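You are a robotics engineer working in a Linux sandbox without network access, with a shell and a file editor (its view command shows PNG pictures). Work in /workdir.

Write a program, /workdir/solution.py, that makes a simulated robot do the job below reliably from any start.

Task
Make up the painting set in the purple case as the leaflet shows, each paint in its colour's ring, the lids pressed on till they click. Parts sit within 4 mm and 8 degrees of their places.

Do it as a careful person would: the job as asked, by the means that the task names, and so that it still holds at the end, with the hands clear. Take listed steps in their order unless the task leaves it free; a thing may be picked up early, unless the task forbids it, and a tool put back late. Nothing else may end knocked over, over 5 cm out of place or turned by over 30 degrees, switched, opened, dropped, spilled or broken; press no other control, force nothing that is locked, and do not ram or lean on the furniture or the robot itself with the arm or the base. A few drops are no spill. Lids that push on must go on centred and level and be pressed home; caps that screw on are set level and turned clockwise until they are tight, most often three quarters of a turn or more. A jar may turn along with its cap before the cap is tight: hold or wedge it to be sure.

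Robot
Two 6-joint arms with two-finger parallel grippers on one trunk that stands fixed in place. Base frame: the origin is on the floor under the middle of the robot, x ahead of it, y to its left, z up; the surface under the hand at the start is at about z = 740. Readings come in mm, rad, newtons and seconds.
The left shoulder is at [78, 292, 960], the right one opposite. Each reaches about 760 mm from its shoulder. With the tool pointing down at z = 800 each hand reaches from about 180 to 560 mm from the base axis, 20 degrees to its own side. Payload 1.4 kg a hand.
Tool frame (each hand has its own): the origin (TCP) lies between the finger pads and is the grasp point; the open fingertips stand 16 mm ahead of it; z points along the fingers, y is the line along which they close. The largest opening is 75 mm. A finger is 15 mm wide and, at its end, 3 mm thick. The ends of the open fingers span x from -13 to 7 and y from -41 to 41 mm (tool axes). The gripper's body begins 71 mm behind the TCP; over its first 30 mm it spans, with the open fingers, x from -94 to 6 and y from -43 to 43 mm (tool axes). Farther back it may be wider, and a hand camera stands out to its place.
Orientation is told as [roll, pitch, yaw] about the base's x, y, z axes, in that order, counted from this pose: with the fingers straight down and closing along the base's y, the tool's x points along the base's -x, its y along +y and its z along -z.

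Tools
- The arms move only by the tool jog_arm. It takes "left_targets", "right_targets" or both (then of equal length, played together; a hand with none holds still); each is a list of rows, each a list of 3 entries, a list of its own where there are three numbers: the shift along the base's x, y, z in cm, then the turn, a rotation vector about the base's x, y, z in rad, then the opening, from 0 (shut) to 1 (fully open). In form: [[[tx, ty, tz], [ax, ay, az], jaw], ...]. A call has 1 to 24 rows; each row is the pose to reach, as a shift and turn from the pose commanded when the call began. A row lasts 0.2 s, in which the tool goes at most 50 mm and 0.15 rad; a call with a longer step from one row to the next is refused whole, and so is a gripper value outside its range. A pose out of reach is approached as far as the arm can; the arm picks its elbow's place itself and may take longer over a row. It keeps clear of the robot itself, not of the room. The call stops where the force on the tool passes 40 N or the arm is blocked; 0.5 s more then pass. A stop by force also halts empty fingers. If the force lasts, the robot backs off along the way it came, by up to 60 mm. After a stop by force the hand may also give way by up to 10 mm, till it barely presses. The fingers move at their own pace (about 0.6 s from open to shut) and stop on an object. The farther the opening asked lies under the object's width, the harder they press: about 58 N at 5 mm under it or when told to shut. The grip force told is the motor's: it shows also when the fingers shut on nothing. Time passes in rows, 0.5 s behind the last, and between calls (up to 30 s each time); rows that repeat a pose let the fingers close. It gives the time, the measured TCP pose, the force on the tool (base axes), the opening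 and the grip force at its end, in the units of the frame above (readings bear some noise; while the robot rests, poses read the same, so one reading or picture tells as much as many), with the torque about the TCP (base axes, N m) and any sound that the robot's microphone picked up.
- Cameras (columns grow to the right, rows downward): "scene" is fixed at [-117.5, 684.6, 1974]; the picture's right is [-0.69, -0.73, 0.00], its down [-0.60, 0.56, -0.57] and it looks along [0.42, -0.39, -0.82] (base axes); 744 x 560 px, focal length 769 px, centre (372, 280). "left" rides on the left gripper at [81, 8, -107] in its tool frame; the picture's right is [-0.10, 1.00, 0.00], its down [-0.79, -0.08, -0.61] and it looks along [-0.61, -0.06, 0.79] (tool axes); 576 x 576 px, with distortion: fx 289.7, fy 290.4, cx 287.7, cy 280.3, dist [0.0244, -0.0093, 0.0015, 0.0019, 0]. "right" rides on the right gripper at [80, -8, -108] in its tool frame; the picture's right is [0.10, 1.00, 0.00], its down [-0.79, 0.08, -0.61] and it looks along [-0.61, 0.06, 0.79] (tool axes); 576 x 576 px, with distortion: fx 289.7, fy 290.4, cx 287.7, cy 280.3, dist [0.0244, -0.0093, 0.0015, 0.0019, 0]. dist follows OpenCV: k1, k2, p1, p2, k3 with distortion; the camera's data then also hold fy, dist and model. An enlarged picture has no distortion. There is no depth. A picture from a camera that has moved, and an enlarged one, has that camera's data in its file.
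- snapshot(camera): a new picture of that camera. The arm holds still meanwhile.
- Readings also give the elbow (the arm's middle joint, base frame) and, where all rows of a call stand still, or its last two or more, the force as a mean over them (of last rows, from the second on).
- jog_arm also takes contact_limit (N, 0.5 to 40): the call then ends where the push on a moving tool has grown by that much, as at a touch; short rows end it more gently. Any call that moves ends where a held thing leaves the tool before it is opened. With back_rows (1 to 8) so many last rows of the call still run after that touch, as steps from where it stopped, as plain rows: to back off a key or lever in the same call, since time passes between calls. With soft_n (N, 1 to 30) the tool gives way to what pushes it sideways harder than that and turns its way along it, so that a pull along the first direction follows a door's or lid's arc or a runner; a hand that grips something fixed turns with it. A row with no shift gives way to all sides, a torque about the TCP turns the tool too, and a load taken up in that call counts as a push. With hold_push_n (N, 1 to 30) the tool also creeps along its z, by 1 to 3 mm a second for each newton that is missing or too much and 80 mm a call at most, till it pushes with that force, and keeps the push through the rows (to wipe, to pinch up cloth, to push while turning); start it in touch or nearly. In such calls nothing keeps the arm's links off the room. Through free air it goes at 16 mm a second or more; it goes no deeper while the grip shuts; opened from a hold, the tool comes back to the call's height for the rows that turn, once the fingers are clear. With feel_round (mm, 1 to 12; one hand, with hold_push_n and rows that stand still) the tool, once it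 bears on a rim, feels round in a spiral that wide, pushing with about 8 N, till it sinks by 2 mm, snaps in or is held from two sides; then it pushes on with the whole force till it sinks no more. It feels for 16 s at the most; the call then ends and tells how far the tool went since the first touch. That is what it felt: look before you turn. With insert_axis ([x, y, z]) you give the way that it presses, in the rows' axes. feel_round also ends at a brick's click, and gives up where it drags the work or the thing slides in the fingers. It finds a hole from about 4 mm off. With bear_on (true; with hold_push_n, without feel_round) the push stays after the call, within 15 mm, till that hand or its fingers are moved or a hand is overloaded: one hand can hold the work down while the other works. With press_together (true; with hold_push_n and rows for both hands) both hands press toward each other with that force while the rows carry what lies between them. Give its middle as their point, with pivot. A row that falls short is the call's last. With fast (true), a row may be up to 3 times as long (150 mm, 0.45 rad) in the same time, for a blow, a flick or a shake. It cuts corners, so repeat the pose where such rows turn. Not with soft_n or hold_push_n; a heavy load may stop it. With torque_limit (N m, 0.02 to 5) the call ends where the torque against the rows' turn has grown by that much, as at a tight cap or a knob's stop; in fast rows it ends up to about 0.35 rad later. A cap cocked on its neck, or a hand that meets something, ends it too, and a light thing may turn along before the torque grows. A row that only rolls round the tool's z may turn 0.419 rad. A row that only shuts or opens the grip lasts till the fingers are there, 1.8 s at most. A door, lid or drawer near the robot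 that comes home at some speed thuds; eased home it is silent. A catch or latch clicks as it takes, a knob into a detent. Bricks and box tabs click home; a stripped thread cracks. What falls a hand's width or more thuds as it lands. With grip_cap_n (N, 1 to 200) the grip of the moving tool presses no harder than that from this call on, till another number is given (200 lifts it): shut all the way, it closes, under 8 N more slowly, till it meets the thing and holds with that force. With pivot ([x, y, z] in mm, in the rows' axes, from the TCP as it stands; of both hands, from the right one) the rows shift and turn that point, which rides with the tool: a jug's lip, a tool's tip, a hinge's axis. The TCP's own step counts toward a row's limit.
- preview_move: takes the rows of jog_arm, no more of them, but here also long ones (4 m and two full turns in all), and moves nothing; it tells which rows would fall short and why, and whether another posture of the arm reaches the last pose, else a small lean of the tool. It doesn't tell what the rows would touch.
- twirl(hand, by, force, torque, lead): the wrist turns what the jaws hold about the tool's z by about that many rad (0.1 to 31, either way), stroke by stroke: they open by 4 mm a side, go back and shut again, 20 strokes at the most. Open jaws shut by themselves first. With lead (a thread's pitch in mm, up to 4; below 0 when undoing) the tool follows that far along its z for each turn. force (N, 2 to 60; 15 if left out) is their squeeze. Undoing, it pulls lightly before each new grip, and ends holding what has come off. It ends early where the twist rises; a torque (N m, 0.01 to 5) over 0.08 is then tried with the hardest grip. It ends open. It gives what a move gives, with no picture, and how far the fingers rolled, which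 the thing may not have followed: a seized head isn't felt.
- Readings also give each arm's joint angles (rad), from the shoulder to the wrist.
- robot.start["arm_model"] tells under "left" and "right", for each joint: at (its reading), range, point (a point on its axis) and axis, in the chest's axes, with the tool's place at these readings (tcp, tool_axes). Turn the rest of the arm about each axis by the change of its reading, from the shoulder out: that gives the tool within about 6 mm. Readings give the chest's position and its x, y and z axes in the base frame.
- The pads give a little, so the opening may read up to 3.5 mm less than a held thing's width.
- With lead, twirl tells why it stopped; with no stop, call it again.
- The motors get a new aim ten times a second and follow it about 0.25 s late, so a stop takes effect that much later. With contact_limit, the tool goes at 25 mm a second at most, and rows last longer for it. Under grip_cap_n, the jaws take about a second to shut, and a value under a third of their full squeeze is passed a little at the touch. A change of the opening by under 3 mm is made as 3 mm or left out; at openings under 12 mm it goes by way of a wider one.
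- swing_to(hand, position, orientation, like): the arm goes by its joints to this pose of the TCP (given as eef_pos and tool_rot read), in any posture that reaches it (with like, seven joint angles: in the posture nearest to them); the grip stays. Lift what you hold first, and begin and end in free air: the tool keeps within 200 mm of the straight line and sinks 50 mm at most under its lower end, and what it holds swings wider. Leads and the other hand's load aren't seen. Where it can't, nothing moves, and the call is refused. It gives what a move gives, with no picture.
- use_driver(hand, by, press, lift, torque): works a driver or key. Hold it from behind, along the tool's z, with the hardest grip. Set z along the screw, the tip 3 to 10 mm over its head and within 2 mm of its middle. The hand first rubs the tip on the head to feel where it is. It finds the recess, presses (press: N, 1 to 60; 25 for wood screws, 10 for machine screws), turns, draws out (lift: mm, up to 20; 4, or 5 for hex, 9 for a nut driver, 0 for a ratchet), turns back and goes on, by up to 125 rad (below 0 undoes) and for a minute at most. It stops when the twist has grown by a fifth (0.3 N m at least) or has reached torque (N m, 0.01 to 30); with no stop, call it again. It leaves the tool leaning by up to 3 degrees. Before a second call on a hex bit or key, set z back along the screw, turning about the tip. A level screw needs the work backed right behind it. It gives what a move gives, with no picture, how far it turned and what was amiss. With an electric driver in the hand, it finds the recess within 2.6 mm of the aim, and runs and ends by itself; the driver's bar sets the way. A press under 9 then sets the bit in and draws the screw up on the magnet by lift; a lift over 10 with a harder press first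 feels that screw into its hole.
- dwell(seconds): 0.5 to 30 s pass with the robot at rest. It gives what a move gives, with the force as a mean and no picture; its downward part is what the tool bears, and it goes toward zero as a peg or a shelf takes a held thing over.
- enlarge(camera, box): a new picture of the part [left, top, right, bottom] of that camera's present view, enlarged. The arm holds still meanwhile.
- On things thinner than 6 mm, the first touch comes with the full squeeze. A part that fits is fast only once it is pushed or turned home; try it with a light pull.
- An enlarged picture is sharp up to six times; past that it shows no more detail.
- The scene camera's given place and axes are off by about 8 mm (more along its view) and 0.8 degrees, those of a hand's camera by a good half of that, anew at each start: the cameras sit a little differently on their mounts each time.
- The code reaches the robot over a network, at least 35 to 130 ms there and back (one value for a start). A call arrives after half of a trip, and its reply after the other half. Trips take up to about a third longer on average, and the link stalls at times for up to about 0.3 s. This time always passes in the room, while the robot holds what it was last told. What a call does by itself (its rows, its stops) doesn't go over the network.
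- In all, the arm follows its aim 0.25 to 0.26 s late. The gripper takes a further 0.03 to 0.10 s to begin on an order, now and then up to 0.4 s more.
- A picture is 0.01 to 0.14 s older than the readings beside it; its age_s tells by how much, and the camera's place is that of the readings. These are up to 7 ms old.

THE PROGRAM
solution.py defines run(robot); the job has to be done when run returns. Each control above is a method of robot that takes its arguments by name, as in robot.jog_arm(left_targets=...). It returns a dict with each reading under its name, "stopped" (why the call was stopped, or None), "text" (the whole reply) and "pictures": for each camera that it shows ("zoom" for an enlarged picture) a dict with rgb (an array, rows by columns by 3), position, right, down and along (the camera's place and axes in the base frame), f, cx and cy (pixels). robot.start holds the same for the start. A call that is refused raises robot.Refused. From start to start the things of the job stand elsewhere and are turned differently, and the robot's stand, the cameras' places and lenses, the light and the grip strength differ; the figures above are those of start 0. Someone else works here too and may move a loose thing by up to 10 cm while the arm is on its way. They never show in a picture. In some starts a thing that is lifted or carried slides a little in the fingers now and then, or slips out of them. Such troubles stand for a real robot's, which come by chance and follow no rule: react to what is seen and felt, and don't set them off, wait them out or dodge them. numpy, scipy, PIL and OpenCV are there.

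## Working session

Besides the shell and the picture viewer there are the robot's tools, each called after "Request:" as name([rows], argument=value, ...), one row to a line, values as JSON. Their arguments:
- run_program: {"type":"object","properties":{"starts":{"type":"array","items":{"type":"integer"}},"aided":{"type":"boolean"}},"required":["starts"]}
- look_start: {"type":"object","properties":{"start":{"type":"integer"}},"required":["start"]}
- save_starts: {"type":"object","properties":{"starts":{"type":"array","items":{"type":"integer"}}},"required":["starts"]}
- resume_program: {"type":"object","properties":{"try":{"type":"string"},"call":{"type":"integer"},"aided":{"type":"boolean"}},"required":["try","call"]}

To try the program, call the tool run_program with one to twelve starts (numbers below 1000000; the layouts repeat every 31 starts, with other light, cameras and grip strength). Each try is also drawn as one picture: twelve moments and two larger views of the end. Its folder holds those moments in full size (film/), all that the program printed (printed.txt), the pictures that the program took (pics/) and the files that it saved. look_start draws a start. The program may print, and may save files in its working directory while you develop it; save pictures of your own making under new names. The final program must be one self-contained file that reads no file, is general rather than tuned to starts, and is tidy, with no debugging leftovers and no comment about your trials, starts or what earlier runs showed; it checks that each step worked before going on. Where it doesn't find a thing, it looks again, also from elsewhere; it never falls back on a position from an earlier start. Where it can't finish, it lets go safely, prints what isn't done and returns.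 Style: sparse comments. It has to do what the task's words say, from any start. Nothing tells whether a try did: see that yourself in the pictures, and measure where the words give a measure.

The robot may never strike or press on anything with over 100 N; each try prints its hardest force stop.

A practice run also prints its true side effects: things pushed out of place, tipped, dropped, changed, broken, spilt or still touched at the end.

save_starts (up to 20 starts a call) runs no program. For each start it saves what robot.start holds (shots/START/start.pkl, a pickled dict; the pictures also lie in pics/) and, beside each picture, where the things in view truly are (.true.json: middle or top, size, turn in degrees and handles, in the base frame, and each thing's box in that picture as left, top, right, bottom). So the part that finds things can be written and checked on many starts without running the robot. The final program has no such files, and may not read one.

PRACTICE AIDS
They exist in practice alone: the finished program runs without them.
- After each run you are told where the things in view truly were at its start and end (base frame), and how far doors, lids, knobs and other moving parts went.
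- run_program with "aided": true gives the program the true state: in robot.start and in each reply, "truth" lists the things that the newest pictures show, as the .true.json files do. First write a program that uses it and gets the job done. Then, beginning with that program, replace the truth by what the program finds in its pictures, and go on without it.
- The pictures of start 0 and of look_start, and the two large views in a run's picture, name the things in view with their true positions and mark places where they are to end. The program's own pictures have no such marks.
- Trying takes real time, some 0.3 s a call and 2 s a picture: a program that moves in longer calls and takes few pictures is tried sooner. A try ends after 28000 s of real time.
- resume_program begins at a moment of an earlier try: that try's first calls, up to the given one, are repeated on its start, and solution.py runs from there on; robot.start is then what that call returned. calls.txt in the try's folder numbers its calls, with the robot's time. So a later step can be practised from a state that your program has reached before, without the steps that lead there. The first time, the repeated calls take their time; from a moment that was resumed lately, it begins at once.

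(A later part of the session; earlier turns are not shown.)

```bash
cd /workdir && cat src/70_job.py
```

```text
STEPS = (list(FIGURES), ["brush"], list(PAINTS), ["lid"])
GRIP, POISE = 25.0, 12.0
# How a part is edged in: its tip in degrees, mm short of the wall, and the pushes to the wall and down in N.
EDGING = {"brush": (3.0, 3.5, 0.8, 0.6), "lid": (11.0, -2.5, -0.6, 1.2), "other": (9.0, 2.5, 1.0, 0.7)}
# Row by row: mm below the mouth, and the shares of these four.
STROKE = np.array([[0.5, 1, 1, 0, 0], [0.5, 1, 1, 0, 0.6], [0.5, 1, 1, 0, 1], [0.7, 1, 0.6, 0.3, 1],
                   [1, 1, 0.2, 0.7, 1], [1, 1, 0, 1, 1], [1, 1, 0, 1, 1], [1.5, 0.8, 0, 1, 1], [2, 0.55, 0, 1, 1],
                   [3, 0.3, 0, 0.8, 1], [5, 0.1, 0, 0.5, 1], [8, 0, 0, 0.2, 0.8], [9, 0, 0, 0, 0.6]])
# Stroke by stroke: mm by which to aim beyond the place, as distance is what the camera judges worst.
BEYOND = (0, -1.5, 0, 1.5, -3, 3)


def ready(hand):
    return pose((320, 300 * SIDE[hand], 930), attitude(0, 10 * DEG))


def mouth(model):
    """How far above its end a part meets its place."""
    return 9.5 if model.name == "lid" else FOAM - FLOOR


def tipped(T, u, shift, degrees):
    """T shifted along the level direction u, with its edge on that side tipped down."""
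    return nudged(T, np.r_[shift * u, degrees * DEG * np.cross(UP, u)])


def succeeds(label, action, *arguments):
    try:
        action(*arguments)
    except (Setback, np.linalg.LinAlgError) as setback:
        print(f"{label}: {setback}")
        note("SETBACK", label, str(setback)[:30])  # dev
        return False
    return True


class Job:
    """One arm works at a time; `held` is the pose in its tool frame of what it holds."""

    def __init__(self, robot):
        self.rig = Rig(robot)
        self.cal = self.rig.cal
        self.world = World(self.cal)
        self.sight = Sight(self.rig, self.world)
        self.planner = Planner(self.world)
        self.hand, self.held, self.first_case = None, None, None

    # Getting about

    def use(self, hand):
        """Brings this arm out over the table, or none, and the other out of its way."""
        if self.hand not in (None, hand):
            self.travel(ready(self.hand))
            self.rig.go(self.hand, PARKED)
            self.hand = None
        if hand != self.hand:
            self.hand = hand
            self.rig.go(hand, self.cal.joints(hand, ready(hand))[0])

    def stations(self, T, part=None, jaw=0.0):
        """The way up, across and down to a tool pose, no higher than needed."""
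        hand, here = self.hand, self.rig.tool(self.hand)
        P = self.planner.points(hand, np.eye(4), max(self.rig.opening(hand), jaw))
        if part:
            P = np.r_[P, apply(self.held, body_points(part.model))]
        H = cv2.dilate(self.world.heights(part), disc(6))
        for detour, z in itertools.product((False, True), np.arange(TABLE + 20, TABLE + 200, 7.0)):
            tops = [raised(S, max(z - S[2, 3], 0)) for S in (here, T)]
            if detour:
                tops.insert(1, sweep(hand, *tops, 3)[1])
                tops[1][0, 3] = 380
            way = np.concatenate([sweep(hand, A, B, 40) for A, B in zip(tops, tops[1:])])
            if self.world.clearance(H, apply(self.cal.tool(hand, self.rig.joints(hand, way)), P)).min() > 14:
                break
        return tops[int(tops[0][2, 3] < here[2, 3] + 1):] + [T] * int(tops[-1][2, 3] > T[2, 3] + 1)

    def travel(self, T, rest=0):
        self.rig.move(self.hand, *self.stations(T, jaw=75), jaw=75, rest=rest)

    def rise(self, height, jaw=None):
        rig, hand = self.rig, self.hand
        rig.play(hand, np.r_[[rig.sent(hand)] * 2, rig.route(hand, [raised(rig.tool(hand), height)], 15)], jaw)

    # Looking

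    def close_up(self, model, T, margin=1.5):
        return self.rig.look_at(self.hand, apply(T, body_points(model) * [margin, margin, 1]))

    def vantage(self, hand, xy, distance, heading, tilt):
        """A tool pose within reach from which a spot shows clear of the fingers, or None."""
        target, mount = np.r_[xy, TABLE], self.cal.mount(hand)
        d, H = target - root(hand), self.world.heights()
        for f, lean, more in itertools.product((1, 0.7, 0.4), (0, 12, -12, 24, -24, -36, -48), (0, 40)):
            R = attitude(np.arctan2(d[1], d[0]) + heading * f * DEG, (tilt + lean) * DEG)
            T = pose(target - R @ apply(mount, (distance + more) * unit(np.array([0, -0.42, 1]))), R)
            q, spare = self.cal.joints(hand, T)
            free = T[2, 3] > TABLE + 110 and self.world.clearance(H, self.planner.points(hand, T, 75.0)) > 40
            eye = (T @ mount)[:3, 3]
            free &= norm((T[:3, 3] - root(hand))[:2]) > 200 and eye[0] > 140
            free &= not behind_platform(eye, target - [45, 0, 0] - eye)
            if free and spare > 12 and (abs(q - (LOW + HIGH) / 2) < (HIGH - LOW) / 2 - 0.03).all():
                return T
        return None

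    def overlook(self, xy, heading=0):
        """A picture of a spot from a hand above it, or None."""
        for hand in sorted(SIDE, key=lambda h: norm(root(h)[:2] - xy) - 200 * (h == self.hand)):
            T = self.vantage(hand, xy, 300, heading, 15)
            if T is not None:
                self.use(hand)
                self.travel(T, rest=4)
                return self.rig.look(hand)
        return None

    def spot_case(self, view):
        """Looks for the case anywhere in a view."""
        T = view and find_case(view, self.cal.camera(view))
        if T is None:
            return False
        self.cal.x[40:] = T[0, 3], T[1, 3], yaw_of(T)
        self.cal.loosen_case(40)
        closer = self.rig.look_at(view.name, self.sight.round_case())
        return self.sight.case(closer, self.sight.bodies(), rough=True) is not None

    def locate_case(self):
        self.use(None)
        if not (self.spot_case(self.rig.look("scene")) or
                any(self.spot_case(self.overlook(np.array([420.0, y]))) for y in (0, 200, -200))):
            raise Setback("the case was not found")

    def calibrate(self, hand):
        self.use(hand)
        fingers = 0
        for heading, tilt, distance in ((0, 20, 360), (70, 10, 300), (35, 45, 330), (-35, 45, 330), (-70, 10, 300)):
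            T = self.vantage(hand, self.cal.case()[:2, 3], distance, heading, tilt)
            if T is not None:
                self.rig.move(hand, T, rest=4)
                view = self.rig.look(hand)
                if self.sight.case(view, rough=True) is None:
                    self.spot_case(view)
                fingers += fingers < 2 and self.sight.fingers(view)

    def survey(self):
        """Looks over the table with the scene camera, tile by tile."""
        self.use(None)
        world, size = self.world, np.array([240.0, 440.0])
        lows = [np.array([x, y]) for x in 130 + size[0] * np.arange(3) for y in -610 + size[1] * np.arange(3)]
        tile = rectangle(-55, size[0] + 55, -55, size[1] + 55)
        views = [self.rig.look_at("scene", tile + [*low, TABLE]) for low in lows]
        world.seen[:] = False
        for view in views + [self.rig.look("scene")] * (world.leaflet is None):
            world.chart(view, self.cal.camera(view))
        if world.leaflet is None:
            world.find_leaflet()
        for view, low in zip(views, lows):
            self.sight.scan(view, low - 70, low + size + 70)

    def look_for(self, part, xy, heading=0):
        view = self.overlook(xy, heading)
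        if view:
            self.world.chart(view, self.cal.camera(view))
            self.sight.scan(view, xy - 230, xy + 230)
            if part.pose is None:
                self.sight.seek(view, part, xy)
        return part.pose is not None

    def search(self, part):
        """Looks where the part was last, then from afar, then all over the table and on the case."""
        world, case = self.world, self.cal.case()[:2, 3]
        if part.near is not None:
            if self.look_for(part, part.near) or self.look_for(part, part.near, 45):
                return
            self.survey()
        spots = vec(*np.meshgrid((220, 390, 560, 730), np.arange(-600, 601, 150))).reshape(-1, 2)
        spots = list(spots[world.behind_leaflet(spots) < 0])
        while spots and part.pose is None:
            spots.sort(key=lambda xy: world.unseen(xy) / 10 - norm(xy - (case if part.near is None else part.near)))
            self.look_for(part, spots.pop())
        if part.pose is None and not self.look_for(part, case):
            part.setbacks += 2
            raise Setback("it was not found")

    def in_place(self, parts):
        """Those of the parts that show in their places, from one side or another."""
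        seen = []
        for heading in (0, 50, -50):
            view = len(seen) < len(parts) and self.overlook(self.cal.case()[:2, 3], heading)
            if view and (self.sight.case(view, self.sight.bodies()) is not None or self.spot_case(view)):
                seen += [p for p in parts if p not in seen and self.sight.seated(view, p.model, p.place)]
        return seen

    # Taking

    def plan(self, part, before=None):
        move = self.planner.plan(part, self.world.places(part.model.name), self.hand, before)
        if move is None:
            part.setbacks += 2
            raise Setback("there is no way to take it")
        note("PLAN", part.model.name, part.xy, move.hand, np.arccos(-move.grasp[2, 2]) / DEG, getattr(move, "place", "drag"), move.cost)  # dev
        return move

    def approach(self, part):
        """Brings the open hand over the part and sights it there till it is seen at rest; gives the move to make."""
        move = self.plan(part)
        for _ in range(5):
            self.use(move.hand)
            first, hover, jaw = part.xy, self.planner.lookout(move.hand, part.pose @ move.grasp), max(move.opening, 50)
            if not self.rig.arrive(move.hand, *self.stations(hover, jaw=jaw), jaw=jaw):
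                part.tried.append(hover[:3, :3])
                move = self.plan(part)
                continue
            for margin in (3.0, 2.0, 2.0):
                last, T = part.pose, self.sight.lying(self.close_up(part.model, part.pose, margin), part)
                if T is None:
                    part.tried.append(hover[:3, :3])
                    raise Setback("it is not where it was")
                self.world.put(part, T)
                if margin < 3 and norm(between(last, part.pose)[:2]) < 2.5:
                    break
            else:
                continue
            move = self.plan(part, move if norm(part.xy - first) < 20 else None)
            T = part.pose @ move.grasp
            off = between(hover, self.planner.lookout(move.hand, T))
            if move.hand == self.hand and norm(off[:3]) < 12 and norm(off[3:]) < 6 * DEG:
                if not self.planner.hidden(move.hand, T) or self.rig.arrive(move.hand, raised(T, HOVER)):
                    return move
        raise Setback("the hand does not come to rest over it")

    def descend(self, part, move, top=HOVER):
        """Comes down from the hover, and does so again while the hand is seen to be off its mark."""
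        rig, hand, rows = self.rig, self.hand, np.zeros((0, 6))
        for _ in range(3):
            T = part.pose @ move.grasp
            rig.play(hand, np.r_[rows, rig.descent(hand, T, top)], move.opening)
            hidden = self.planner.hidden(hand, T)
            seen = part.pose if hidden else self.sight.in_jaws(self.close_up(part.model, part.pose), part)
            if seen is None:
                raise Setback("it does not show between the fingers")
            part.pose, tool = level(seen), rig.tool(hand)
            off = between(tool, part.pose @ move.grasp)
            across = off[:3] @ tool[:3, 1]
            note("around", off[:3], across, off[3:] / DEG, "miss", between(tool, T)[:3], rig.miss[:3])  # dev
            amiss = norm((off[:3] - across * tool[:3, 1]) * [1, 1, 1.3])
            if amiss < 2.6 and abs(across) < 4 and norm(off[3:]) < 7 * DEG:
                return
            if norm(off[:3]) > 25 or norm(off[3:]) > 30 * DEG:
                raise Setback("it is not between the fingers")
            rig.miss[:3] += 0.8 * between(tool, T)[:3].clip(-6, 6)
            top, rows = 30, rig.route(hand, [raised(tool, 30)], 15)
        if off[2] < -3.8:
            raise Setback("something holds the hand up")

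    def pick(self, part, move):
        """Grips the part, and does so again higher up where the fingers would meet the foam too soon."""
        rig, hand = self.rig, self.hand
        for left in (2, 1, 0):
            rig.grip(hand, GRIP)
            note("gripped", rig.opening(hand), move.width, rig.state[hand + "_gripper_force"])  # dev
            if not -5 < rig.opening(hand) - move.width < 4:
                raise Setback("the fingers missed it")
            self.held = inv(rig.tool(hand)) @ part.pose
            self.held[1, 3] = inv(move.grasp)[1, 3]
            if not self.planner.hidden(hand, rig.tool(hand)):
                self.sight_hold(part)
            lack = self.lack_of_room(part) if move.place and left else 0
            if lack <= 0:
                return
            note("REGRIP", part.model.name, lack)  # dev
            part.pose = level(rig.tool(hand) @ self.held, part.pose[2, 3])
            self.held, move.grasp = None, raised(move.grasp, min(0.7 * lack + 1.2, 4))
            self.rise(30, move.opening)
            self.descend(part, move, 30)

    def lack_of_room(self, part):
        """By how many mm the fingers sit too low on the held part to take it far enough into its hole."""
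        if part.model.name in COUNTS:
            return 0.0
        return mouth(part.model) - short_of_home(part.model) - finger_room(self.held, self.rig.opening(self.hand))

    def sight_hold(self, part):
        """Takes note of how the part sits in the fingers; gives the picture, or None where it does not show."""
        view = self.close_up(part.model, self.rig.tool(self.hand) @ self.held)
        held = self.sight.in_hand(view, part, self.held)
        if held is None:
            return None
        self.held = held
        return view

    def drag(self, part, move):
        """Draws the part along in short strokes, for as long as it is seen to follow."""
        rig, hand = self.rig, self.hand
        T, first = raised(part.pose @ move.grasp, -move.GAP), part.pose
        for stroke in range(3):
            way = move.STROKE * (stroke + np.array([[0, 0, 0, 0, 0.15, 0.5, 0.85, 1, 1]]).T)
            bear = move.FORCE * (0.4 * (way > 0) * move.pull - UP)
            bear[:2] *= 1 if stroke else np.array([[0], [0.5]])
            q = rig.joints(hand, pose(rig.miss[:3] + way * move.pull) @ T)
            rig.play(hand, rig.led(q + rig.push(hand, q, (0, 0, 16), bear)))
            part.pose = led = pose((rig.tool(hand) - T)[:3, 3] * [1, 1, 0]) @ first
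            seen = self.sight.in_jaws(self.close_up(part.model, part.pose, 2), part)
            note("DRAG", part.model.name, "tool", (rig.tool(hand) - T)[:3, 3], "part", None if seen is None else between(first, seen) * [1, 1, 1, 57, 57, 57])  # dev
            if seen is not None:
                part.pose = level(seen, first[2, 3])
            if seen is None or norm(between(led, seen)[:2]) > 7:
                break
        self.rise(40)
        if between(first, part.pose)[:3] @ move.pull < 5:
            raise Setback("it does not follow the fingertips")

    # Placing

    def carry(self, part, T):
        self.rig.arrive(self.hand, *self.stations(T @ inv(self.held), part), step=35)

    def check_hold(self, move):
        if abs(self.rig.opening(self.hand) - move.width) > 8:
            raise Setback("it has left the fingers")

    def release(self):
        self.held = None
        self.rise(40, self.rig.opening(self.hand) + RELEASE)

    def set_down(self, part, goal):
        rig, hand = self.rig, self.hand
        self.carry(part, raised(goal, 20))
        if self.sight_hold(part) is None and rig.opening(hand) < 5:
            raise Setback("it does not show in the fingers")
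        rig.play(hand, rig.descent(hand, raised(goal, -3) @ inv(self.held), 23))
        part.pose = flat(*(rig.tool(hand) @ self.held)[:2, 3], yaw_of(goal), goal[2, 3])
        self.release()

    def low_side(self, part, move, tip, attempt):
        """The level direction, square to the grip, in which the part's leading edge is to lie, and its tip."""
        top, maps = raised(self.cal.case() @ move.goal, mouth(part.model)), self.planner.maps(part)
        ahead = unit(np.cross((top @ inv(self.held))[:3, 1], UP))
        sides = np.array([ahead, -ahead])
        # Pushes are to undo the case's drift; a brush leads with its handle, as the bristles would climb the wall.
        bias = sides @ (self.cal.case() - self.first_case)[:3, 3] / 10
        bias[(sides @ top[:3, 1] > 0) & (part.model.name == "brush")] = np.inf
        for tip in (tip, tip / 2, 0):
            T = np.array([raised(tipped(top, u, 0, tip), 2) for u in sides]) @ inv(self.held)
            costs = self.planner.strain(self.hand, T, move.width, maps, -1) + bias
            note("sides", costs)  # dev
            if np.isfinite(costs).any():
                return sides[costs.argsort()[attempt // 2 % 2 if costs.max() < 20 else 0]], tip
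        raise Setback("its place is out of reach with this hold")

    def poise(self, part, move, offset):
        """Holds the part over its place, at `offset` of the mouth; gives the mouth's pose as it shows from there."""
        rig, hand, model = self.rig, self.hand, part.model
        top, from_above = raised(move.goal, mouth(model)), False
        for left in (2, 1, 0):
            self.carry(part, offset(self.cal.case() @ top))
            view = self.sight_hold(part)
            if view is None:
                raise Setback("it does not show in the fingers")
            now = rig.tool(hand) @ self.held
            self.cal.loosen_case(0 if from_above else 1)
            case = self.sight.case(rig.look(hand), self.sight.bodies(part) + [(model, now)])
            if case is None and left and not from_above:
                from_above = True
                self.sight_from_above(part)
                continue
            case = self.cal.case() if case is None else case
            off = between(now, offset(case @ top))
            if norm(off[:3]) < 7 and norm(off[3:]) < 6 * DEG:
                break
        note("poise", off[:3], off[3:] / DEG, "miss", rig.miss[:3])  # dev
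        end = self.sight.under_lid(view, case @ move.goal, now) if model.name == "lid" else case @ move.goal
        return raised(end, mouth(model))

    def sight_from_above(self, part):
        """Rises and finds the case anew, where it does not show from low over it."""
        rig, hand = self.rig, self.hand
        rig.arrive(hand, raised(rig.tool(hand), 60))
        self.cal.loosen_case(3)
        bodies = self.sight.bodies(part) + [(part.model, rig.tool(hand) @ self.held)]
        if self.sight.case(rig.look(hand), bodies) is None:
            if not any(self.spot_case(rig.look(name)) for name in ("scene", hand)):
                raise Setback("the case is not where it was")

    def edge_in(self, part, move, attempt, aside):
        """One stroke: dips the leading edge, slides it to the wall and levels the part as it sinks.

        Aims `aside` mm along the grip. Gives where the part has got to from the mouth of its place."""
        rig, hand, model = self.rig, self.hand, part.model
        tip, short, across, down = EDGING.get(model.name, EDGING["other"])
        u, tip = self.low_side(part, move, tip, attempt)
        top = self.poise(part, move, lambda T: raised(tipped(T, u, -short, tip), POISE))
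        grip = rig.tool(hand)[:3, 1]
        goal = pose(aside * grip + BEYOND[attempt] * np.cross(grip, UP)) @ top
        # A nearly straight arm cannot level the part all the way.
        least = np.clip((10 - self.cal.joints(hand, goal @ inv(self.held))[1]) / 3.5, 0, 3)
        T = np.array([raised(tipped(goal, u, -short * s, max(tip * t, least)), -depth) for depth, t, s, _, _ in STROKE])
        T = T @ inv(self.held)
        q = rig.joints(hand, pose(rig.miss[:3]) @ T)
        q = q + rig.push(hand, q, self.held[:3, 3], across * STROKE[:, 3:4] * u - down * STROKE[:, 4:] * UP)
        succeeds(model.name, rig.play, hand, np.r_[rig.descent(hand, T[0], POISE + STROKE[0, 0]), rig.led(q)])
        self.check_hold(move)
        end = between(top, rig.tool(hand) @ self.held)
        note("EDGE", model.name, "u", u[:2], "end", end[:3], end[3:] / DEG)  # dev
        return end[:3]

    def press(self, move):
        """Bears straight down on the held lid, harder each time; gives whether it has clicked."""
        rig, hand, clicks = self.rig, self.hand, self.rig.clicks
        for force in (22, 28, 34):
            bear = rig.push(hand, rig.q(hand), self.held[:3, 3], -force * UP)
            rows = rig.sent(hand) + np.array([0, 0, 0.3, 0.6, 0.85, 1, 1, 0.6, 0.25, 0])[:, None] * bear
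            note("PRESS", force)  # dev
            # A lid that is home holds the arm up, which may end the call.
            with contextlib.suppress(Setback):
                rig.play(hand, rows, 0, grip_cap_n=200)
            if rig.clicks > clicks:
                return True
            self.check_hold(move)
        return False

    def insert(self, part, move):
        rig, lid, clicks = self.rig, part.model.name == "lid", self.rig.clicks
        aside = 0.0
        for attempt in range(len(BEYOND)):
            end = self.edge_in(part, move, attempt, aside)
            sunk, aside = end[2] < -3.2, np.clip(aside - 0.6 * end @ rig.tool(self.hand)[:3, 1], -3, 3)
            if (rig.clicks > clicks or sunk and self.press(move)) if lid else sunk:
                break
            if self.lack_of_room(part) > 1.5:
                raise Setback("the fingers sit too low on it")
            if attempt and end[2] > 5:
                raise Setback("something is in the way")
        else:
            raise Setback("it does not go home")
        part.pose, part.place = self.cal.case() @ move.goal, move.place
        self.release()
        view = rig.look(self.hand)
        self.cal.loosen_case(2)
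        self.sight.case(view, self.sight.bodies())
        if not (self.sight.seated(view, part.model, part.place) or lid or self.in_place([part])):
            part.lose()
            raise Setback("it does not show in its place")

    # The job

    def transfer(self, part):
        """Takes the part to its place, or a stage nearer to it."""
        move = self.approach(part)
        part.tried.append((part.pose @ move.grasp)[:3, :3])
        self.descend(part, move)
        if isinstance(move, Drag):
            self.drag(part, move)
        elif move.place:
            self.pick(part, move)
            self.insert(part, move)
        else:
            self.pick(part, move)
            self.set_down(part, move.goal)
        part.tried.pop()

    def recover(self, part=None):
        """Lifts the hand clear and puts back what it still holds; the part is then to be looked for."""
        rig, hand = self.rig, self.hand
        if hand:
            self.rise(40, rig.opening(hand) + RELEASE if self.held is None else 0)
        if self.held is not None and rig.opening(hand) < 5:
            part.pose, self.held = level(rig.tool(hand) @ self.held), None
        if self.held is not None:
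            self.set_down(part, self.planner.refuge(hand, part, self.held))
            self.locate_case()
        if part and not part.place:
            part.lose()

    def urgency(self, part):
        """Missing parts come first, then far ones, while the case is low, then those beside the arm in use."""
        if part.pose is None:
            return -(part.setbacks // 3), np.inf
        return -(part.setbacks // 3), part.range * 10 if part.range > 640 else SIDE[self.hand or "left"] * part.xy[1]

    def next_part(self):
        for names in STEPS:
            todo = [p for p in self.world.kit if p.model.name in names and not p.place and p.setbacks < 6]
            todo = [p for p in todo if self.world.places(p.model.name)]
            if todo:
                return max(todo, key=self.urgency)
        return None

    def work(self, part):
        if not succeeds(part.model.name, self.search if part.pose is None else self.transfer, part):
            part.setbacks += 1
            any(succeeds(part.model.name, self.recover, part) for _ in range(3))
            self.held = None
            if part.setbacks > 1:
                succeeds("review", self.review)

    def prepare(self):
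        self.recover()
        for hand in SIDE:
            self.rig.go(hand, PARKED)
        self.hand = None
        self.locate_case()
        for hand in SIDE:
            self.calibrate(hand)
        self.first_case = self.cal.case()
        self.survey()
        for part in self.world.kit:
            if part.pose is None:
                self.work(part)

    def review(self):
        """Looks the set over; what does not show in its place is to be done again."""
        lidded = [p.place for p in self.world.parts if p.model.name == "lid"]
        parts = [p for p in self.world.parts if p.place and not (p.model.name in PAINTS and p.place in lidded)]
        seen = self.in_place(parts)
        amiss = [p for p in parts if p not in seen]
        for part in amiss:
            if part.model.name != "lid":
                part.lose()
        if amiss:
            raise Setback("not seen in place: " + ", ".join(p.model.name for p in amiss))

    def run(self):
        if any(succeeds("start", self.prepare) for _ in range(3)):
            for _ in range(3):
                for part in itertools.islice(iter(self.next_part, None), 70):
                    self.work(part)
                if succeeds("review", self.review) and all(part.place for part in self.world.kit):
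                    break
                for part in self.world.kit:
                    part.setbacks = min(part.setbacks, 3)
        any(succeeds("end", self.use, None) for _ in range(3))
        undone = [p.model.name for p in self.world.kit if not p.place]
        print("Not done: " + ", ".join(undone) if undone else "The set is made up.")


def run(robot):
    Job(robot).run()
```

```bash
cd /workdir && cat src/60_sight.py
```

```text
def body_points(model):
    return np.r_[lifted(model.rim[::2], 0), lifted(model.rim[::2], model.height)]


def in_frame(T, mm, deg):
    """A prior whose spreads are given along the axes of T."""
    M = np.kron(np.eye(2), T[:3, :3])
    return M @ stiffness(mm, deg) @ M.T


class Sight:
    """Keeps the calibration and the world up to date from pictures."""

    def __init__(self, rig, world):
        self.rig, self.cal, self.world = rig, rig.cal, world

    def mask(self, view, cam, bodies):
        """Hides (model, pose) pairs in a copy of the view."""
        view = copy.copy(view)
        view.hidden = view.hidden.copy()
        for model, T in bodies:
            P = apply(T, body_points(model))
            depth = (P - cam[:3, 3]) @ cam[:3, 2]
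            if depth.min() > 10:
                view.hide(view.project(cam, P), 1.0 * view.f / depth.mean())
        return view

    def before(self, view, cam, part, T):
        """Hides what stands between the camera and a part at T."""
        view = copy.copy(view)
        view.hidden = view.hidden.copy()
        limit = (T[:3, 3] - cam[:3, 3]) @ cam[:3, 2] - 15
        top = vec(*np.mgrid[-160:160:33j, -104:104:21j], RIM).reshape(-1, 3)
        for P in [apply(self.cal.case(), top)] + [apply(S, body_points(model)) for model, S in self.bodies(part)]:
            depth = (P - cam[:3, 3]) @ cam[:3, 2]
            P = P[(depth > 10) & (depth < limit)]
            if len(P) > 2 and P[:, 2].max() > T[2, 3]:
                view.hide(view.project(cam, P), 8)
        return view

    def bodies(self, without=None):
        return [(p.model, self.world.pose_of(p)) for p in self.world.parts if p is not without]

    def round_case(self):
        return apply(self.cal.case(), rectangle(-185, 185, -129, 129) + FOAM * UP)

    def case(self, view, bodies=(), rough=False):
        """The case's pose as it shows in this view, or None."""
        filled = [p.place for p in self.world.parts if p.place]
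        cam = self.cal.camera(view)
        view = self.mask(view, cam, bodies)
        eye = inv(self.cal.case()) @ cam
        if rough:
            eye = align_case_roughly(view, eye, stiffness(20, 4))
        eye, information, good, share = align_case(view, eye, stiffness(10, 3), filled)
        if good < 25 or share < (0.6 if good < 60 else 0.4):
            note("no case", view.name, good, share)  # dev
            return None
        noise = stiffness(0.05, 0.01) if view.name == "scene" else stiffness(0.5, 0.15)
        self.cal.learn(view.name, lambda x: inv(self.cal.case(x)) @ self.cal.camera(view, x), eye, information, noise)
        cam = self.cal.camera(view)
        eye = align_case(view, inv(self.cal.case()) @ cam, stiffness(1.0, 0.25), filled, (4, 3), eye)[0]
        note("case", view.name, good, share)  # dev
        return cam @ inv(eye)

    def fingers(self, view):
        mount, information = align_fingers(view, self.cal.mount(view.name), (12, 8, 4, 3))
        if information is None:
            return False
        self.cal.learn(view.name, lambda x: self.cal.mount(view.name, x), mount, information, stiffness(0.4, 0.15))
        return True

    def fit_at(self, view, xy, choices, span):
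        """The best fit round a spot, at any height that the part may lie at there, or None."""
        model, cam = choices[0][0], self.cal.camera(view)
        uneven = self.world.on_case(xy, 20) or model.name == "brush"
        prior, best = FAR_OFF if view.name == "scene" else ASKEW if uneven else LYING, None
        for z in self.world.grounds(model, xy):
            fit = best_fit(view, cam, np.r_[xy, z], choices, span, prior)
            if fit and (best is None or fit.share > best.share + 0.1):
                best = fit
        return best

    def closer(self, view, fit):
        """The same thing, told from its likes in an enlarged picture, or None."""
        view = self.rig.look_at(view.name, apply(fit.pose, body_points(fit.model) * [3, 3, 1]))
        choices = [(fit.model, yaw_of(fit.pose))] if fit.model.name == "brush" else UPRIGHTS
        closer = self.fit_at(view, fit.pose[:2, 3], choices, 16)
        note("closer", fit.model.name, fit.pose[:3, 3], fit.share, closer and (closer.model.name, closer.share))  # dev
        return closer

    def scan(self, view, low, high):
        """Takes in the parts that show on the table between two corners."""
        world = self.world

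        def skip(P):
            return world.on_case(P, 6) or world.behind_leaflet(P) > 0

        for fit in detect(view, self.cal.camera(view), low, high, skip, self.fit_at):
            known = any(norm(p.xy - fit.pose[:2, 3]) < 20 for p in world.loose(fit.model.name))
            fit = fit if known or view.name == "scene" else self.closer(view, fit)
            if fit and not skip(fit.pose[:3, 3]):
                world.absorb(fit)
        note("scan", view.name, "lost", [p.model.name for p in world.lost()])  # dev

    def seek(self, view, part, xy):
        """Looks for one part all round a spot, also on the case and among other things."""
        world, model, eye = self.world, part.model, self.cal.camera(view)[:3, 3]
        for place in world.places(model.name) * (model.name != "lid"):
            if self.seated(view, model, place, 0.65):
                part.pose, part.place = self.cal.case() @ home(model, place), place
                return
        known = [unit(apply(T, UP * m.height) - eye) for m, T in self.bodies() if m is model or m.name not in PAINTS]
        spots = [xy + d for d in itertools.product(np.arange(-150, 151, 50), repeat=2)]
        fits = [self.fit_at(view, spot, turns_of(model), 30) for spot in spots if world.behind_leaflet(spot) < 0]
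        fits = [f for f in fits if f and f.model is model]
        for fit in sorted(fits, key=lambda f: -f.share):
            ray = apply(fit.pose, UP * model.height) - eye
            if all(norm(unit(ray) - k) * norm(ray) > 12 for k in known):
                known.append(unit(ray))
                fit = self.closer(view, fit)
                if fit and fit.model is model:
                    world.put(part, fit.pose)
                    return

    def lying(self, view, part, span=22):
        """The part's pose where it is thought to lie, or None."""
        model, cam = part.model, self.cal.camera(view)
        choices = [(model, yaw_of(part.pose) + a * DEG) for a in ((0, -9, 9) if model.symmetry else (0,))]
        free = self.fit_at(view, part.xy, choices, span)
        if free is None and model.name in FIGURES:
            free = self.fit_at(view, part.xy, turns_of(model), span)
            free = free if free and free.share > 0.8 else None
        if free is None:
            free = Fit(view.about(cam, part.pose[:3, 3], 70), cam, model, part.pose, LYING, (7, 4, 2.5, 1.5, 1))
            if free.share < 0.7:
                return None
        T = level(free.pose, self.world.ground(model, free.pose))
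        fit = Fit(view.about(cam, T[:3, 3], 70), cam, model, T, stiffness([15, 15, 1.5], [0.5, 0.5, 15]), (1.5, 1, 1),
                  free.pose)
        fit = (fit if fit.share > free.share - 0.2 else free).sharpen(view, cam)
        note("lying", model.name, between(part.pose, fit.pose)[:3], fit.pose[2, 3], fit.share, free.share, fit.shown)  # dev
        show(view, cam, fit)  # dev
        return fit.pose if fit.share > 0.5 else None

    def confirm(self, view, model, T, prior):
        """The pose of a part that is expected at T, or None."""
        cam = self.cal.camera(view)
        fits = [Fit(view, cam, model, T, prior, reaches).sharpen(view, cam) for reaches in ((1,), (3, 2, 1.5, 1))]
        fit = max(fits, key=lambda f: f.crisp + 0.15 * f.share)
        note("confirm", model.name, between(T, fit.pose)[:3], between(T, fit.pose)[3:] / DEG, fit.share, fit.crisp, fit.shown)  # dev
        show(view, cam, fit)  # dev
        return fit.pose if fit.share + fit.crisp > 0.9 else None

    def in_jaws(self, view, part):
        """The pose of the part between the open fingers, or None."""
        view = self.before(view, self.cal.camera(view), part, part.pose)
        T = self.confirm(view, part.model, part.pose, stiffness([2.5, 2.5, 1], [1, 1, 2]))
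        return self.lying(view, part, 12) if T is None else T

    def under_lid(self, view, T, lid):
        """The pose of a lid at T, moved to where its pot shows; `lid` is where the held lid is."""
        pot = raised(T, FLOOR - LID_ON)
        colour = min(PAINTS, key=lambda c: norm(apply(self.cal.case(), [*PAINTS[c], 0])[:2] - T[:2, 3]))
        view = self.mask(view, self.cal.camera(view), [(MODELS["lid"], lid)])
        seen = self.confirm(view, Sunk(MODELS[colour], FOAM - FLOOR + 1), pot, stiffness([1.2, 1.2, 0.7], 0.3))
        return T if seen is None else pose((seen - pot)[:3, 3]) @ T

    def in_hand(self, view, part, held):
        """The part's pose in the tool's frame, looked for about `held`, or None."""
        model, cam = part.model, self.cal.camera(view)
        tool = cam @ inv(self.cal.mount(view.name))
        guess = tool @ held
        view = self.before(view, cam, part, guess)
        near, straight, wide = [in_frame(tool, *s) for s in (([2, 1, 2], [1, 2.5, 2]), ([8, 1, 8], [0.3, 0.3, 1]),
                                                             ([10, 1.5, 10], [3, 15, 8]))]
        fits = [Fit(view, cam, model, guess, prior, reaches).sharpen(view, cam, near)
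                for prior, reaches in ((near, (1,)), (straight, (2.5, 1.5, 1)), (near, (2.5, 1.5, 1, 1)))]
        slid = []
        for x, z, pitch in itertools.product((0, -5, 5), (0, -5, 5, 10), (0, -12, 12)):
            start = nudged(guess, np.r_[tool[:3, :3] @ [x, 0, z], tool[:3, 1] * pitch * DEG])
            slid += [Fit(view, cam, model, start, prior, (4, 2.5, 1.5, 1)) for prior in (wide, straight)[:1 + (x == 0)]]
        for fit in sorted(slid, key=lambda f: -f.share):
            if len(fits) < 8 and all(norm(between(f.pose, fit.pose) * [1, 1, 1, 25, 25, 25]) > 1.2 for f in fits):
                fits.append(fit.sharpen(view, cam, wide))

        def merit(fit):
            x = between(guess, fit.pose)
            return fit.crisp + 0.15 * fit.share - 0.03 * np.log1p(x @ near @ x)

        best = max(fits, key=merit)
        note("in hand", between(guess, best.pose)[:3], between(guess, best.pose)[3:] / DEG, best.share, best.crisp, fits.index(best))  # dev
        show(view, cam, best)  # dev
        return inv(tool) @ best.pose if best.share + best.crisp > 0.8 else None

    def seated(self, view, model, place, least=0.4):
        """Whether such a part shows in this place, by its outline and the colour of its top."""
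        cam, T = self.cal.camera(view), self.cal.case() @ home(model, place)
        if model.name == "brush":
            fit, top = self.bedded(view, cam, T), 1.0
        else:
            shown = model if model.name == "lid" else Sunk(model, FOAM - FLOOR + 1)
            fit = Fit(view, cam, shown, T, stiffness([1.5, 1.5, 0.7], 2), (2.5, 1.5, 1))
            hue, rim = model.layers[-1]
            u = view.project(cam, apply(T, rim * [0.5, 0.5, 1]))
            top = (hue_maps(sample(view.log, u[None]), view.white)[hue] * view.shows(u)).mean()
        off = between(T, fit.pose)
        note("seated", model.name, off[:3], off[3:] / DEG, fit.share, fit.shown, top)  # dev
        show(view, cam, fit)  # dev
        return min(fit.share, (1 + top) / 2) > least and norm(off[:3]) < 3.5

    @staticmethod
    def bedded(view, cam, T):
        """The best fit of a brush that lies in its slot at T, or with either end up on the foam."""
        shown, prior = Sunk(MODELS["brush"], 4.7), in_frame(T, [0.7, 1.5, 0.5], [0.5, 1, 0.3])
        fits = [Fit(view, cam, shown, T @ pose((0, 4 * up, 4 * abs(up)), rx(3.7 * up * DEG)), prior, (2.5, 1.5, 1))
                for up in (0, 1, -1)]
        return max(fits, key=lambda f: f.sharpen(view, cam).crisp + 0.3 * f.share + 0.06 * (f is fits[0]))
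```

```bash
cd /workdir && cat src/36_parts.py
```

```text
class Upright:
    """A part with upright walls, in its own frame: z from its foot, turned as it lies in the case."""
    GRID = 0.25

    def __init__(self, name, rim, height, rounding, symmetry):
        self.name, self.height, self.rounding, self.symmetry = name, height, rounding, symmetry
        self.spin = 0 if symmetry else 2
        self.rim = resample(rim, 1.5)
        self.out = outward(self.rim)
        self.radius = norm(self.rim).max()
        self.layers = [("wall", lifted(self.rim, z)) for z in np.linspace(0, height - rounding / 2, 7)]
        self.layers.append(("white", self.layers[-1][1]))
        inside = np.zeros((320, 320), np.uint8)
        cv2.fillPoly(inside, [np.round((rim / self.GRID + 159.5) * 16).astype(np.int32)], 1, shift=4)
        self.depth = cv2.distanceTransform(inside, cv2.DIST_L2, 5) * self.GRID

    def blocks(self, P, eye):
        """Whether the lines of sight through the points P pass through the part."""
        z = np.linspace(0.1, self.height - 0.1, 40)
        d = P - eye
        d[:, 2] = np.minimum(d[:, 2], -0.05 * norm(d[:, :2]))
        xy = P[:, None, :2] + d[:, None, :2] * ((z - P[:, 2:]) / d[:, 2:])[..., None]
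        inset = self.rounding - np.sqrt(self.rounding ** 2 - np.maximum(z - self.height + self.rounding, 0) ** 2)
        return (sample(self.depth, xy / self.GRID + 159.5) > inset + 0.3).any(1)

    def edges(self, eye):
        """The outline as seen from eye: points, tangents, inward directions and the colours inside."""
        N = lifted(self.out, 0)
        along, r = np.cross(UP, N), self.rounding
        centre = lifted(self.rim, self.height - r) - r * N
        ray = unit(centre - eye)
        away = (ray * N).sum(1)
        top = unit(N * abs(ray[:, 2:]) + UP * abs(away)[:, None])
        near = away < 0
        P = np.where(near[:, None], lifted(self.rim, 0), centre + r * top)
        N = np.where(near[:, None], unit(N - UP), top)
        grazing = np.flatnonzero(near != np.roll(near, 1))
        for z in np.arange(2, self.height - r, 1.5):
            P = np.r_[P, lifted(self.rim[grazing], z)]
            N, along = np.r_[N, lifted(self.out[grazing], 0)], np.r_[along, np.tile(UP, (len(grazing), 1))]
        free = ~self.blocks(P + 0.6 * N, eye)
        return P[free], along[free], -N[free], np.zeros((free.sum(), 3))

    def creases(self, eye):
        return self.edges(eye)[:2]


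class Pot(Upright):
    LABEL, NECK, MOUTH, PAINT = 0.9, 21.0, 13.33, 27.7

    def __init__(self, colour):
        super().__init__(colour, circle(15, 96), 30.0, 1.6, 0)
        hue = "red" if colour == "pink" else colour
        self.layers = [(hue if z < self.NECK else "wall", lifted(self.rim, z)) for z in (0, 7, 14, 20, 21, 25, 30)]
        self.layers += [("white", lifted(self.rim, 30)), (hue, lifted(circle(12.8), 29.3))]

    def edges(self, eye):
        P, along, inward, tints = super().edges(eye)
        P[:, 2] = np.maximum(P[:, 2], self.LABEL)
        tints[P[:, 2] < self.NECK] = TINT[self.name]
        N = lifted(circle(1, 56), 0)
        facing = (N * unit(eye * [1, 1, 0])).sum(1)
        band = (facing > 0.3) & (norm(eye[:2]) > 0.2 * eye[2])
        mouth = N * self.MOUTH + UP * np.where(facing > 0, 30, self.PAINT)[:, None]
        steep = eye[2] - 30 > np.where(facing > 0, 0.1, 0.6) * norm(eye[:2])
        more = np.r_[(N * 15 + UP * self.NECK)[band], mouth[steep]]
        around = np.cross(UP, unit(more * [1, 1, 0]))
        into = np.where(more[:, 2:] == self.NECK, -UP, np.cross(UP, around))
        return (np.r_[P, more], np.r_[along, around], np.r_[inward, into],
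                np.r_[tints, np.tile(TINT[self.name], (len(more), 1))])

    def creases(self, eye):
        P, along = turned_lines(eye, 15, (self.LABEL, self.NECK, 29), ((14.1, 30), (self.MOUTH, 30)))
        paint = lifted(circle(self.MOUTH, 72), self.PAINT)
        at_mouth = paint + (eye - paint) * (30 - self.PAINT) / max(eye[2] - self.PAINT, 1)
        paint = paint[norm(at_mouth[:, :2]) < self.MOUTH - 0.5]
        return np.r_[P, paint], np.r_[along, unit(np.cross(UP, paint))]


class Lid(Upright):
    def __init__(self):
        super().__init__("lid", circle(17.5, 96), 11.7, 1.3, 0)


def turned_lines(eye, radius, levels, on_top):
    """The lines on a round part that show from eye, as points and tangents."""
    N = lifted(circle(1, 72), 0)
    near = N[N @ unit(eye * [1, 1, 0]) > 0.35]
    rings = [near * radius + z * UP for z in levels] + [N * r + z * UP for r, z in on_top if eye[2] > z + 8]
    P = np.concatenate(rings)
    turn_off = np.arccos(min(radius / norm(eye[:2]), 1))
    z = np.arange(levels[0] + 1, levels[-1], 1.0)
    sides = np.concatenate([radius * rz(a) @ unit(eye * [1, 1, 0]) + z[:, None] * UP for a in (turn_off, -turn_off)])
    return np.r_[P, sides], np.r_[unit(np.cross(UP, P)), np.tile(UP, (len(sides), 1))]


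class Brush:
    """Lies along y with its bristles ahead."""
    name, symmetry, spin, height, radius = "brush", 1, 1, 10.0, 63.0
    END, FERRULE, BRISTLES, TIP, BLUNT = -62.5, 25.0, 43.0, 62.5, 3.7
    AXIS = np.array([0.0, 1.0, 0.0])

    def __init__(self):
        self.rim = resample(np.array([[5, self.END], [5, self.TIP], [-5, self.TIP], [-5, self.END]]), 2.5)
        self.out = outward(self.rim)
        spans = (("red", self.END, self.FERRULE), ("grey", self.FERRULE, self.BRISTLES), ("tan", self.BRISTLES, 60))
        self.layers = [(hue, np.array([[w, a, z], [w, b, z], [-w, b, z], [-w, a, z]]))
                       for w, z in ((3.5, 1.5), (5, 5), (3.5, 8.5)) for hue, a, b in spans]

    def ring(self, eye, y, radius, side):
        """The half of a ring round the brush that faces eye, or with side -1 the other: points and tangents."""
        N = np.insert(circle(1, 40), 1, 0, axis=1)
        N = N[side * N @ unit((eye - [0, 0, 5]) * [1, 0, 1]) > 0.4]
        return radius * N + [0, y, 5], np.cross(N, self.AXIS)

    def edges(self, eye):
        y = np.arange(self.END + 3, self.FERRULE - 1, 2.0)
        centre = vec(0, np.r_[y, y], 5)
        N = unit(np.cross(centre - eye, self.AXIS)) * np.repeat([1, -1], len(y))[:, None]
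        collar = self.ring(eye, self.FERRULE, 5, 1)
        end = self.ring(eye, self.END, self.BLUNT, np.sign(eye[1] - self.END))
        P, along = np.r_[centre + 5 * N, collar[0], end[0]], np.r_[np.tile(self.AXIS, (len(N), 1)), collar[1], end[1]]
        inward = np.r_[-N, np.tile(-self.AXIS, (len(collar[0]), 1)), np.tile(self.AXIS, (len(end[0]), 1))]
        return P, along, inward, np.tile(TINT["handle"], (len(P), 1))

    def creases(self, eye):
        return [np.r_[a, b] for a, b in zip(self.edges(eye), self.ring(eye, self.BRISTLES, 5, 1))]

    def head_shows(self, view, cam, T):
        """How much the ferrule and the bristles stand out from what lies beside them; middling where hidden."""
        centre = apply(T, vec(0, np.arange(self.FERRULE + 3, self.TIP - 6), 5))
        aside = 8 * unit(np.cross(centre - cam[:3, 3], T[:3, 1]))
        u = view.project(cam, np.array([centre, centre + aside, centre - aside]))
        logs = sample(view.log, u)
        return np.where(view.shows(u).all(0), norm(logs[1:] - logs[0]).min(0).clip(0, 0.4), 0.15).mean()

    def right_way_round(self, view, cam, T):
        other = T @ flat(0, self.END + self.FERRULE, np.pi, 0)
        return other if self.head_shows(view, cam, other) > self.head_shows(view, cam, T) + 0.05 else T


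class Sunk:
    """A part of which only what stands above a level shows."""

    def __init__(self, model, depth):
        self.whole, self.depth, self.name, self.spin, self.height = model, depth, model.name, model.spin, model.height

    def edges(self, eye):
        return self.above(self.whole.edges(eye))

    def creases(self, eye):
        return self.above(self.whole.creases(eye))

    def above(self, lines):
        return [a[lines[0][:, 2] > self.depth] for a in lines]


def shrunk(P, by):
    P = resample(P, 0.5)
    Q = P - by * outward(P)
    return Q[norm(Q[:, None] - P).min(1) > by - 0.03]


MODELS = {name: Upright(name, shrunk(outline(POCKETS[name]), 1.0), height, rounding, symmetry)
          for name, height, rounding, symmetry in (("star", 16.7, 2.4, 5), ("butterfly", 16.1, 2.0, 1),
                                                   ("daisy", 16.1, 2.7, 6), ("frog", 16.7, 2.0, 1),
                                                   ("heart", 18.4, 1.8, 1), ("paw", 15.9, 1.7, 1))}
MODELS.update({colour: Pot(colour) for colour in PAINTS})
MODELS.update(lid=Lid(), brush=Brush())


def off_white(logs, white):
    d = logs - white
    return np.hypot(greenness(d), 0.25 * (d[..., 0] - d[..., 2]))


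def hue_maps(logs, white):
    """For each hue, from -1 to 1, how much the pixels look like it."""
    c, light = chroma(logs - white), (logs - white).mean(-1)
    plain = (0.085 - off_white(logs, white)) / 0.04
    maps = {"white": np.minimum(plain, (light + 0.95) / 0.15), "grey": plain + 0.5,
            "tan": np.minimum((c[..., 0] - c[..., 2] - 0.12) / 0.1, (c[..., 0] - c[..., 1] + 0.02) / 0.03)}
    maps["wall"] = np.maximum(maps["white"], np.minimum(maps["tan"], (0.6 - c[..., 0] + c[..., 2]) / 0.1).clip(-1, 0.5))
    for hue, tint, least in (("red", "handle", 0.2), ("yellow", "yellow", 0.6), ("green", "green", 0.33),
                             ("blue", "blue", 0.3)):
        amount = c @ unit(TINT[tint])
        maps[hue] = np.minimum((amount - least) / 0.08, (amount / (norm(c) + 1e-6) - 0.82) / 0.06)
    return {hue: m.clip(-1, 1).astype(np.float32) for hue, m in maps.items()}


def match(view, cam, spot, choices, span):
    """Slides silhouettes over the picture round a spot. Gives (score, model, pose), the best first."""
    middle = np.r_[spot[:2], spot[2] + 8]
    centre, scale = view.project(cam, middle), view.f / max((middle - cam[:3, 3]) @ cam[:3, 2], 30)
    half = int(max(model.radius for model, _ in choices) * 1.25 + 14)
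    steps = np.arange(-half - span, half + span + 1)
    u = centre + scale * vec(*np.meshgrid(steps, steps))
    shown = view.shows(u)
    maps = {hue: m * shown for hue, m in hue_maps(sample(view.log, u), view.white).items()}
    found = []
    for model, yaw in choices:
        T = flat(*spot[:2], yaw, spot[2])
        hues = sorted({hue for hue, _ in model.layers})
        drawn = np.zeros((2 * half + 1, 2 * half + 1), np.uint8)
        for hue, P in model.layers:
            corners = ((view.project(cam, apply(T, P)) - centre) / scale + half).clip(-999, 999)
            cv2.fillPoly(drawn, [np.round(corners * 8).astype(np.int32)], hues.index(hue) + 1, shift=3)
        score = sum(cv2.matchTemplate(maps[hue], (drawn == i + 1).astype(np.float32), cv2.TM_CCORR)
                    for i, hue in enumerate(hues))
        _, best, _, at = cv2.minMaxLoc(score)
        T[:2, 3] = view.ground(cam, centre + scale * (np.array(at) - span), middle[2])[:2]
        found.append((best, model, T))
    return sorted(found, key=lambda f: -f[0])


class Fit:
    """A part's pose fitted to its edges in a picture, with the share of the visible edge that agrees."""

    def __init__(self, view, cam, model, guess, prior, reaches=(4, 2.5, 1.5, 1), start=None):
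        self.model, self.pose = model, guess if start is None else start
        self.share, self.shown, self.crisp = 0.0, 0.0, 0.0
        self.points = np.zeros((0, 2))  # dev
        scale = view.f / max((guess[:3, 3] - cam[:3, 3]) @ cam[:3, 2], 30)
        axis = np.r_[0, 0, 0, guess[:3, model.spin]] * bool(model.spin)
        self.guess, self.prior, self.unspun = guess, prior, 1e6 * np.outer(axis, axis)
        prior = prior + self.unspun
        for reach in reaches:
            eye = inv(self.pose) @ cam
            P, along, inward, tints = model.edges(eye[:3, 3])
            u, n = view.normals(eye, P, along, inward)
            shown = view.shows(u) & view.shows(u - 3 * n)
            if shown.sum() < 12:
                self.share = 0.0
                return
            P, u, n, tints = apply(self.pose, P[shown]), u[shown], n[shown], tints[shown]
            pixels = max(round(reach * scale), 3)
            offset, strength, _, _ = scan(view, u, n, pixels, lambda c: self.likeness(c, tints, view.white))
            ok = (strength > 0.025) & view.shows(u + (offset[:, None] - 2) * n)
            g = view.slopes(cam, P[ok], n[ok])
            x, _, r = robust_step(np.c_[g, np.cross(P[ok] - self.pose[:3, 3], g)], offset[ok], prior,
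                                  between(self.pose, guess), max(0.6, 0.25 * scale, pixels / 5))
            self.pose = nudged(self.pose, x)
            self.share = np.exp(-0.5 * (r / max(0.8, 0.45 * scale)) ** 2).sum() / len(u)
            self.shown = shown.mean()
            self.points = u[ok] + offset[ok, None] * n[ok]  # dev

    def sharpen(self, view, cam, prior=None):
        """Moves the pose onto the sharpest lines nearby, trying several distances from the camera.

        The height of a figure's top is fitted too, as its relief shows in the outline."""
        prior = np.pad((self.prior if prior is None else prior) + self.unspun, (0, 1))
        prior[6, 6], x = 1.5 if self.model.name in FIGURES else 1e4, np.zeros(7)
        for ranges in ((0, -1.5, 1.5, -3, 3, -5, 5), (0,)):
            eye, middle = inv(self.pose) @ cam, apply(self.pose, UP * self.model.height / 2)
            scale = view.f / ((middle - cam[:3, 3]) @ cam[:3, 2])
            P, along = self.model.creases(eye[:3, 3])
            u, n = view.normals(eye, P, along, along)
            shown = view.shows(u)
            if shown.sum() < 12:
                return self
            top, P, u, n = P[shown, 2] > self.model.height / 2, apply(self.pose, P[shown]), u[shown], n[shown]
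            offsets, weights = ridges(view, u, n, max(1.1 * scale, 3))
            g = view.slopes(cam, P, n)
            J = np.c_[g, np.cross(P - self.pose[:3, 3], g), top * (g @ self.pose[:3, 2])]
            pull, tries, taller = np.r_[between(self.pose, self.guess), 0], [], x[6]
            for further in ranges:
                x = np.r_[further * unit(middle - cam[:3, 3]), 0, 0, 0, taller]
                for spread in np.maximum(scale * np.array([0.22, 0.15, 0.1, 0.07, 0.07, 0.07]), 0.5):
                    near = weights * np.exp(-0.5 * ((offsets - (J @ x)[:, None]) / spread) ** 2)
                    w = near / (near.sum(1, keepdims=True) + 0.15) / (2 * spread) ** 2
                    x = np.linalg.solve(J.T * w.sum(1) @ J + prior, J.T @ (w * offsets).sum(1) + prior @ pull)
                tries.append((np.log1p(near.sum(1) / 0.15).sum() / 4 - 0.5 * (x - pull) @ prior @ (x - pull), x))
            x = max(tries, key=lambda t: t[0])[1]
            self.pose = nudged(self.pose, x[:6])
            left = (offsets - (J @ x)[:, None]) / max(0.2 * scale, 0.7)
            self.crisp = (weights * np.exp(-0.5 * left ** 2)).max(1).mean()
        return self

    @staticmethod
    def likeness(logs, tints, white):
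        pale = 0.3 * np.minimum((logs - white).mean(-1) + 0.7, 0) - np.minimum(off_white(logs, white), 0.3)
        coloured = 0.4 * ((logs - white) * unit(tints)[:, None]).sum(-1)
        return np.where(tints.any(1)[:, None], coloured, pale)


LYING = stiffness([15, 15, 3], [1.5, 1.5, 15])
ASKEW = stiffness([15, 15, 4], [9, 9, 15])
FAR_OFF = stiffness([15, 15, 0.1], [0.5, 0.5, 15])


def paint_of(view, cam, T):
    """Tells red from pink by the deepest colour, as glare pales the paint."""
    side = 15 * unit((cam[:3, 3] - T[:3, 3]) * [1, 1, 0])
    label, depth = np.array([rz(a) @ side + z * UP for a in (-0.5, 0, 0.5) for z in (8, 12, 16)]), 0
    for P in (lifted(circle(7, 12), 28), label):
        u = view.project(cam, T[:3, 3] + P)
        logs = sample(view.log, u[None])[0]
        depth = max(depth, np.median((logs[:, 0] - logs[:, 1]) * view.shows(u)))
    return "red" if depth > 0.92 else "pink"


def best_fit(view, cam, spot, choices, span, prior, tries=4):
    view = view.about(cam, spot, 70)
    fits, found = [], match(view, cam, spot, choices, span)
    for score, model, T in found:
        if score < max(60, 0.7 * found[0][0]) or len(fits) == tries:
            break
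        period = 2 * np.pi / max(model.symmetry, 1)
        if not any(f.model is model and abs(wrap(yaw_of(f.pose) - yaw_of(T), period)) < 16 * DEG for f in fits):
            fits.append(Fit(view, cam, model, T, prior))
            fits[-1].merit = fits[-1].share + 0.5 * score / found[0][0]
    best = max(fits, key=lambda f: f.merit, default=None)
    if best is None or best.share < 0.6 or best.shown < 0.5:
        return None
    if best.model.name in ("red", "pink"):
        best.model = MODELS[paint_of(view, cam, best.pose)]
    if best.model.name == "brush":
        best.pose = best.model.right_way_round(view, cam, best.pose)
    return best


def turns_of(model):
    period = 360 / model.symmetry if model.symmetry else 1
    return [(model, a * DEG) for a in np.arange(0, period, 12)]


UPRIGHTS = [c for name, model in MODELS.items() if name not in ("pink", "brush") for c in turns_of(model)]


def detect(view, cam, low, high, skip, fit_at):
    """All the parts that show between two corners of the table, but for spots that `skip` turns down."""
    step = 2.0
    logs, shown, P = view.plan_view(cam, TABLE + 14, low, high, step)
    maps = {hue: np.where(shown, m, -1).astype(np.float32) for hue, m in hue_maps(logs, view.white).items()}
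    reach = norm(vec(*np.mgrid[-30:31, -30:31])) * step
    spot, ring = [m.astype(np.float32) / m.sum() for m in (reach <= 11, abs(reach - 52) < 8)]
    thing = cv2.filter2D(np.max([maps[hue] for hue in ("white", "red", "yellow", "green", "blue")], 0), -1, spot)
    bare = shown & (table_green(logs) | (logs.mean(-1) < view.light - 0.8))
    thing[cv2.filter2D((bare - 0.25 * shown).astype(np.float32), -1, ring) < 0] = -1
    thing = cv2.GaussianBlur(thing, (0, 0), 3)
    fits = []
    for _ in range(40):
        i = np.unravel_index(thing.argmax(), thing.shape)
        if thing[i] < 0.25:
            break
        fit = None if skip(P[i]) else fit_at(view, P[i][:2], UPRIGHTS, 16)
        thing[norm(P - P[i]) < 22] = -1
        if fit and not any(norm(f.pose[:2, 3] - fit.pose[:2, 3]) < 20 for f in fits):
            fits.append(fit)
            thing[norm(P[..., :2] - fit.pose[:2, 3]) < fit.model.radius + 6] = -1
    count, labels = cv2.connectedComponents((maps["red"] > 0).astype(np.uint8))
    for label in range(1, count):
        points = P[labels == label]
        if 80 < len(points) < 600 and not skip(points.mean(0)):
            middle, (w, h), angle = cv2.minAreaRect(points[:, :2].astype(np.float32))
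            if max(w, h) > 50 and min(w, h) < 35:
                yaw = angle * DEG + (w > h) * np.pi / 2
                fits.append(fit_at(view, np.array(middle), [(MODELS["brush"], yaw + a) for a in (0, np.pi)], 35))
    return [f for f in fits if f]
```

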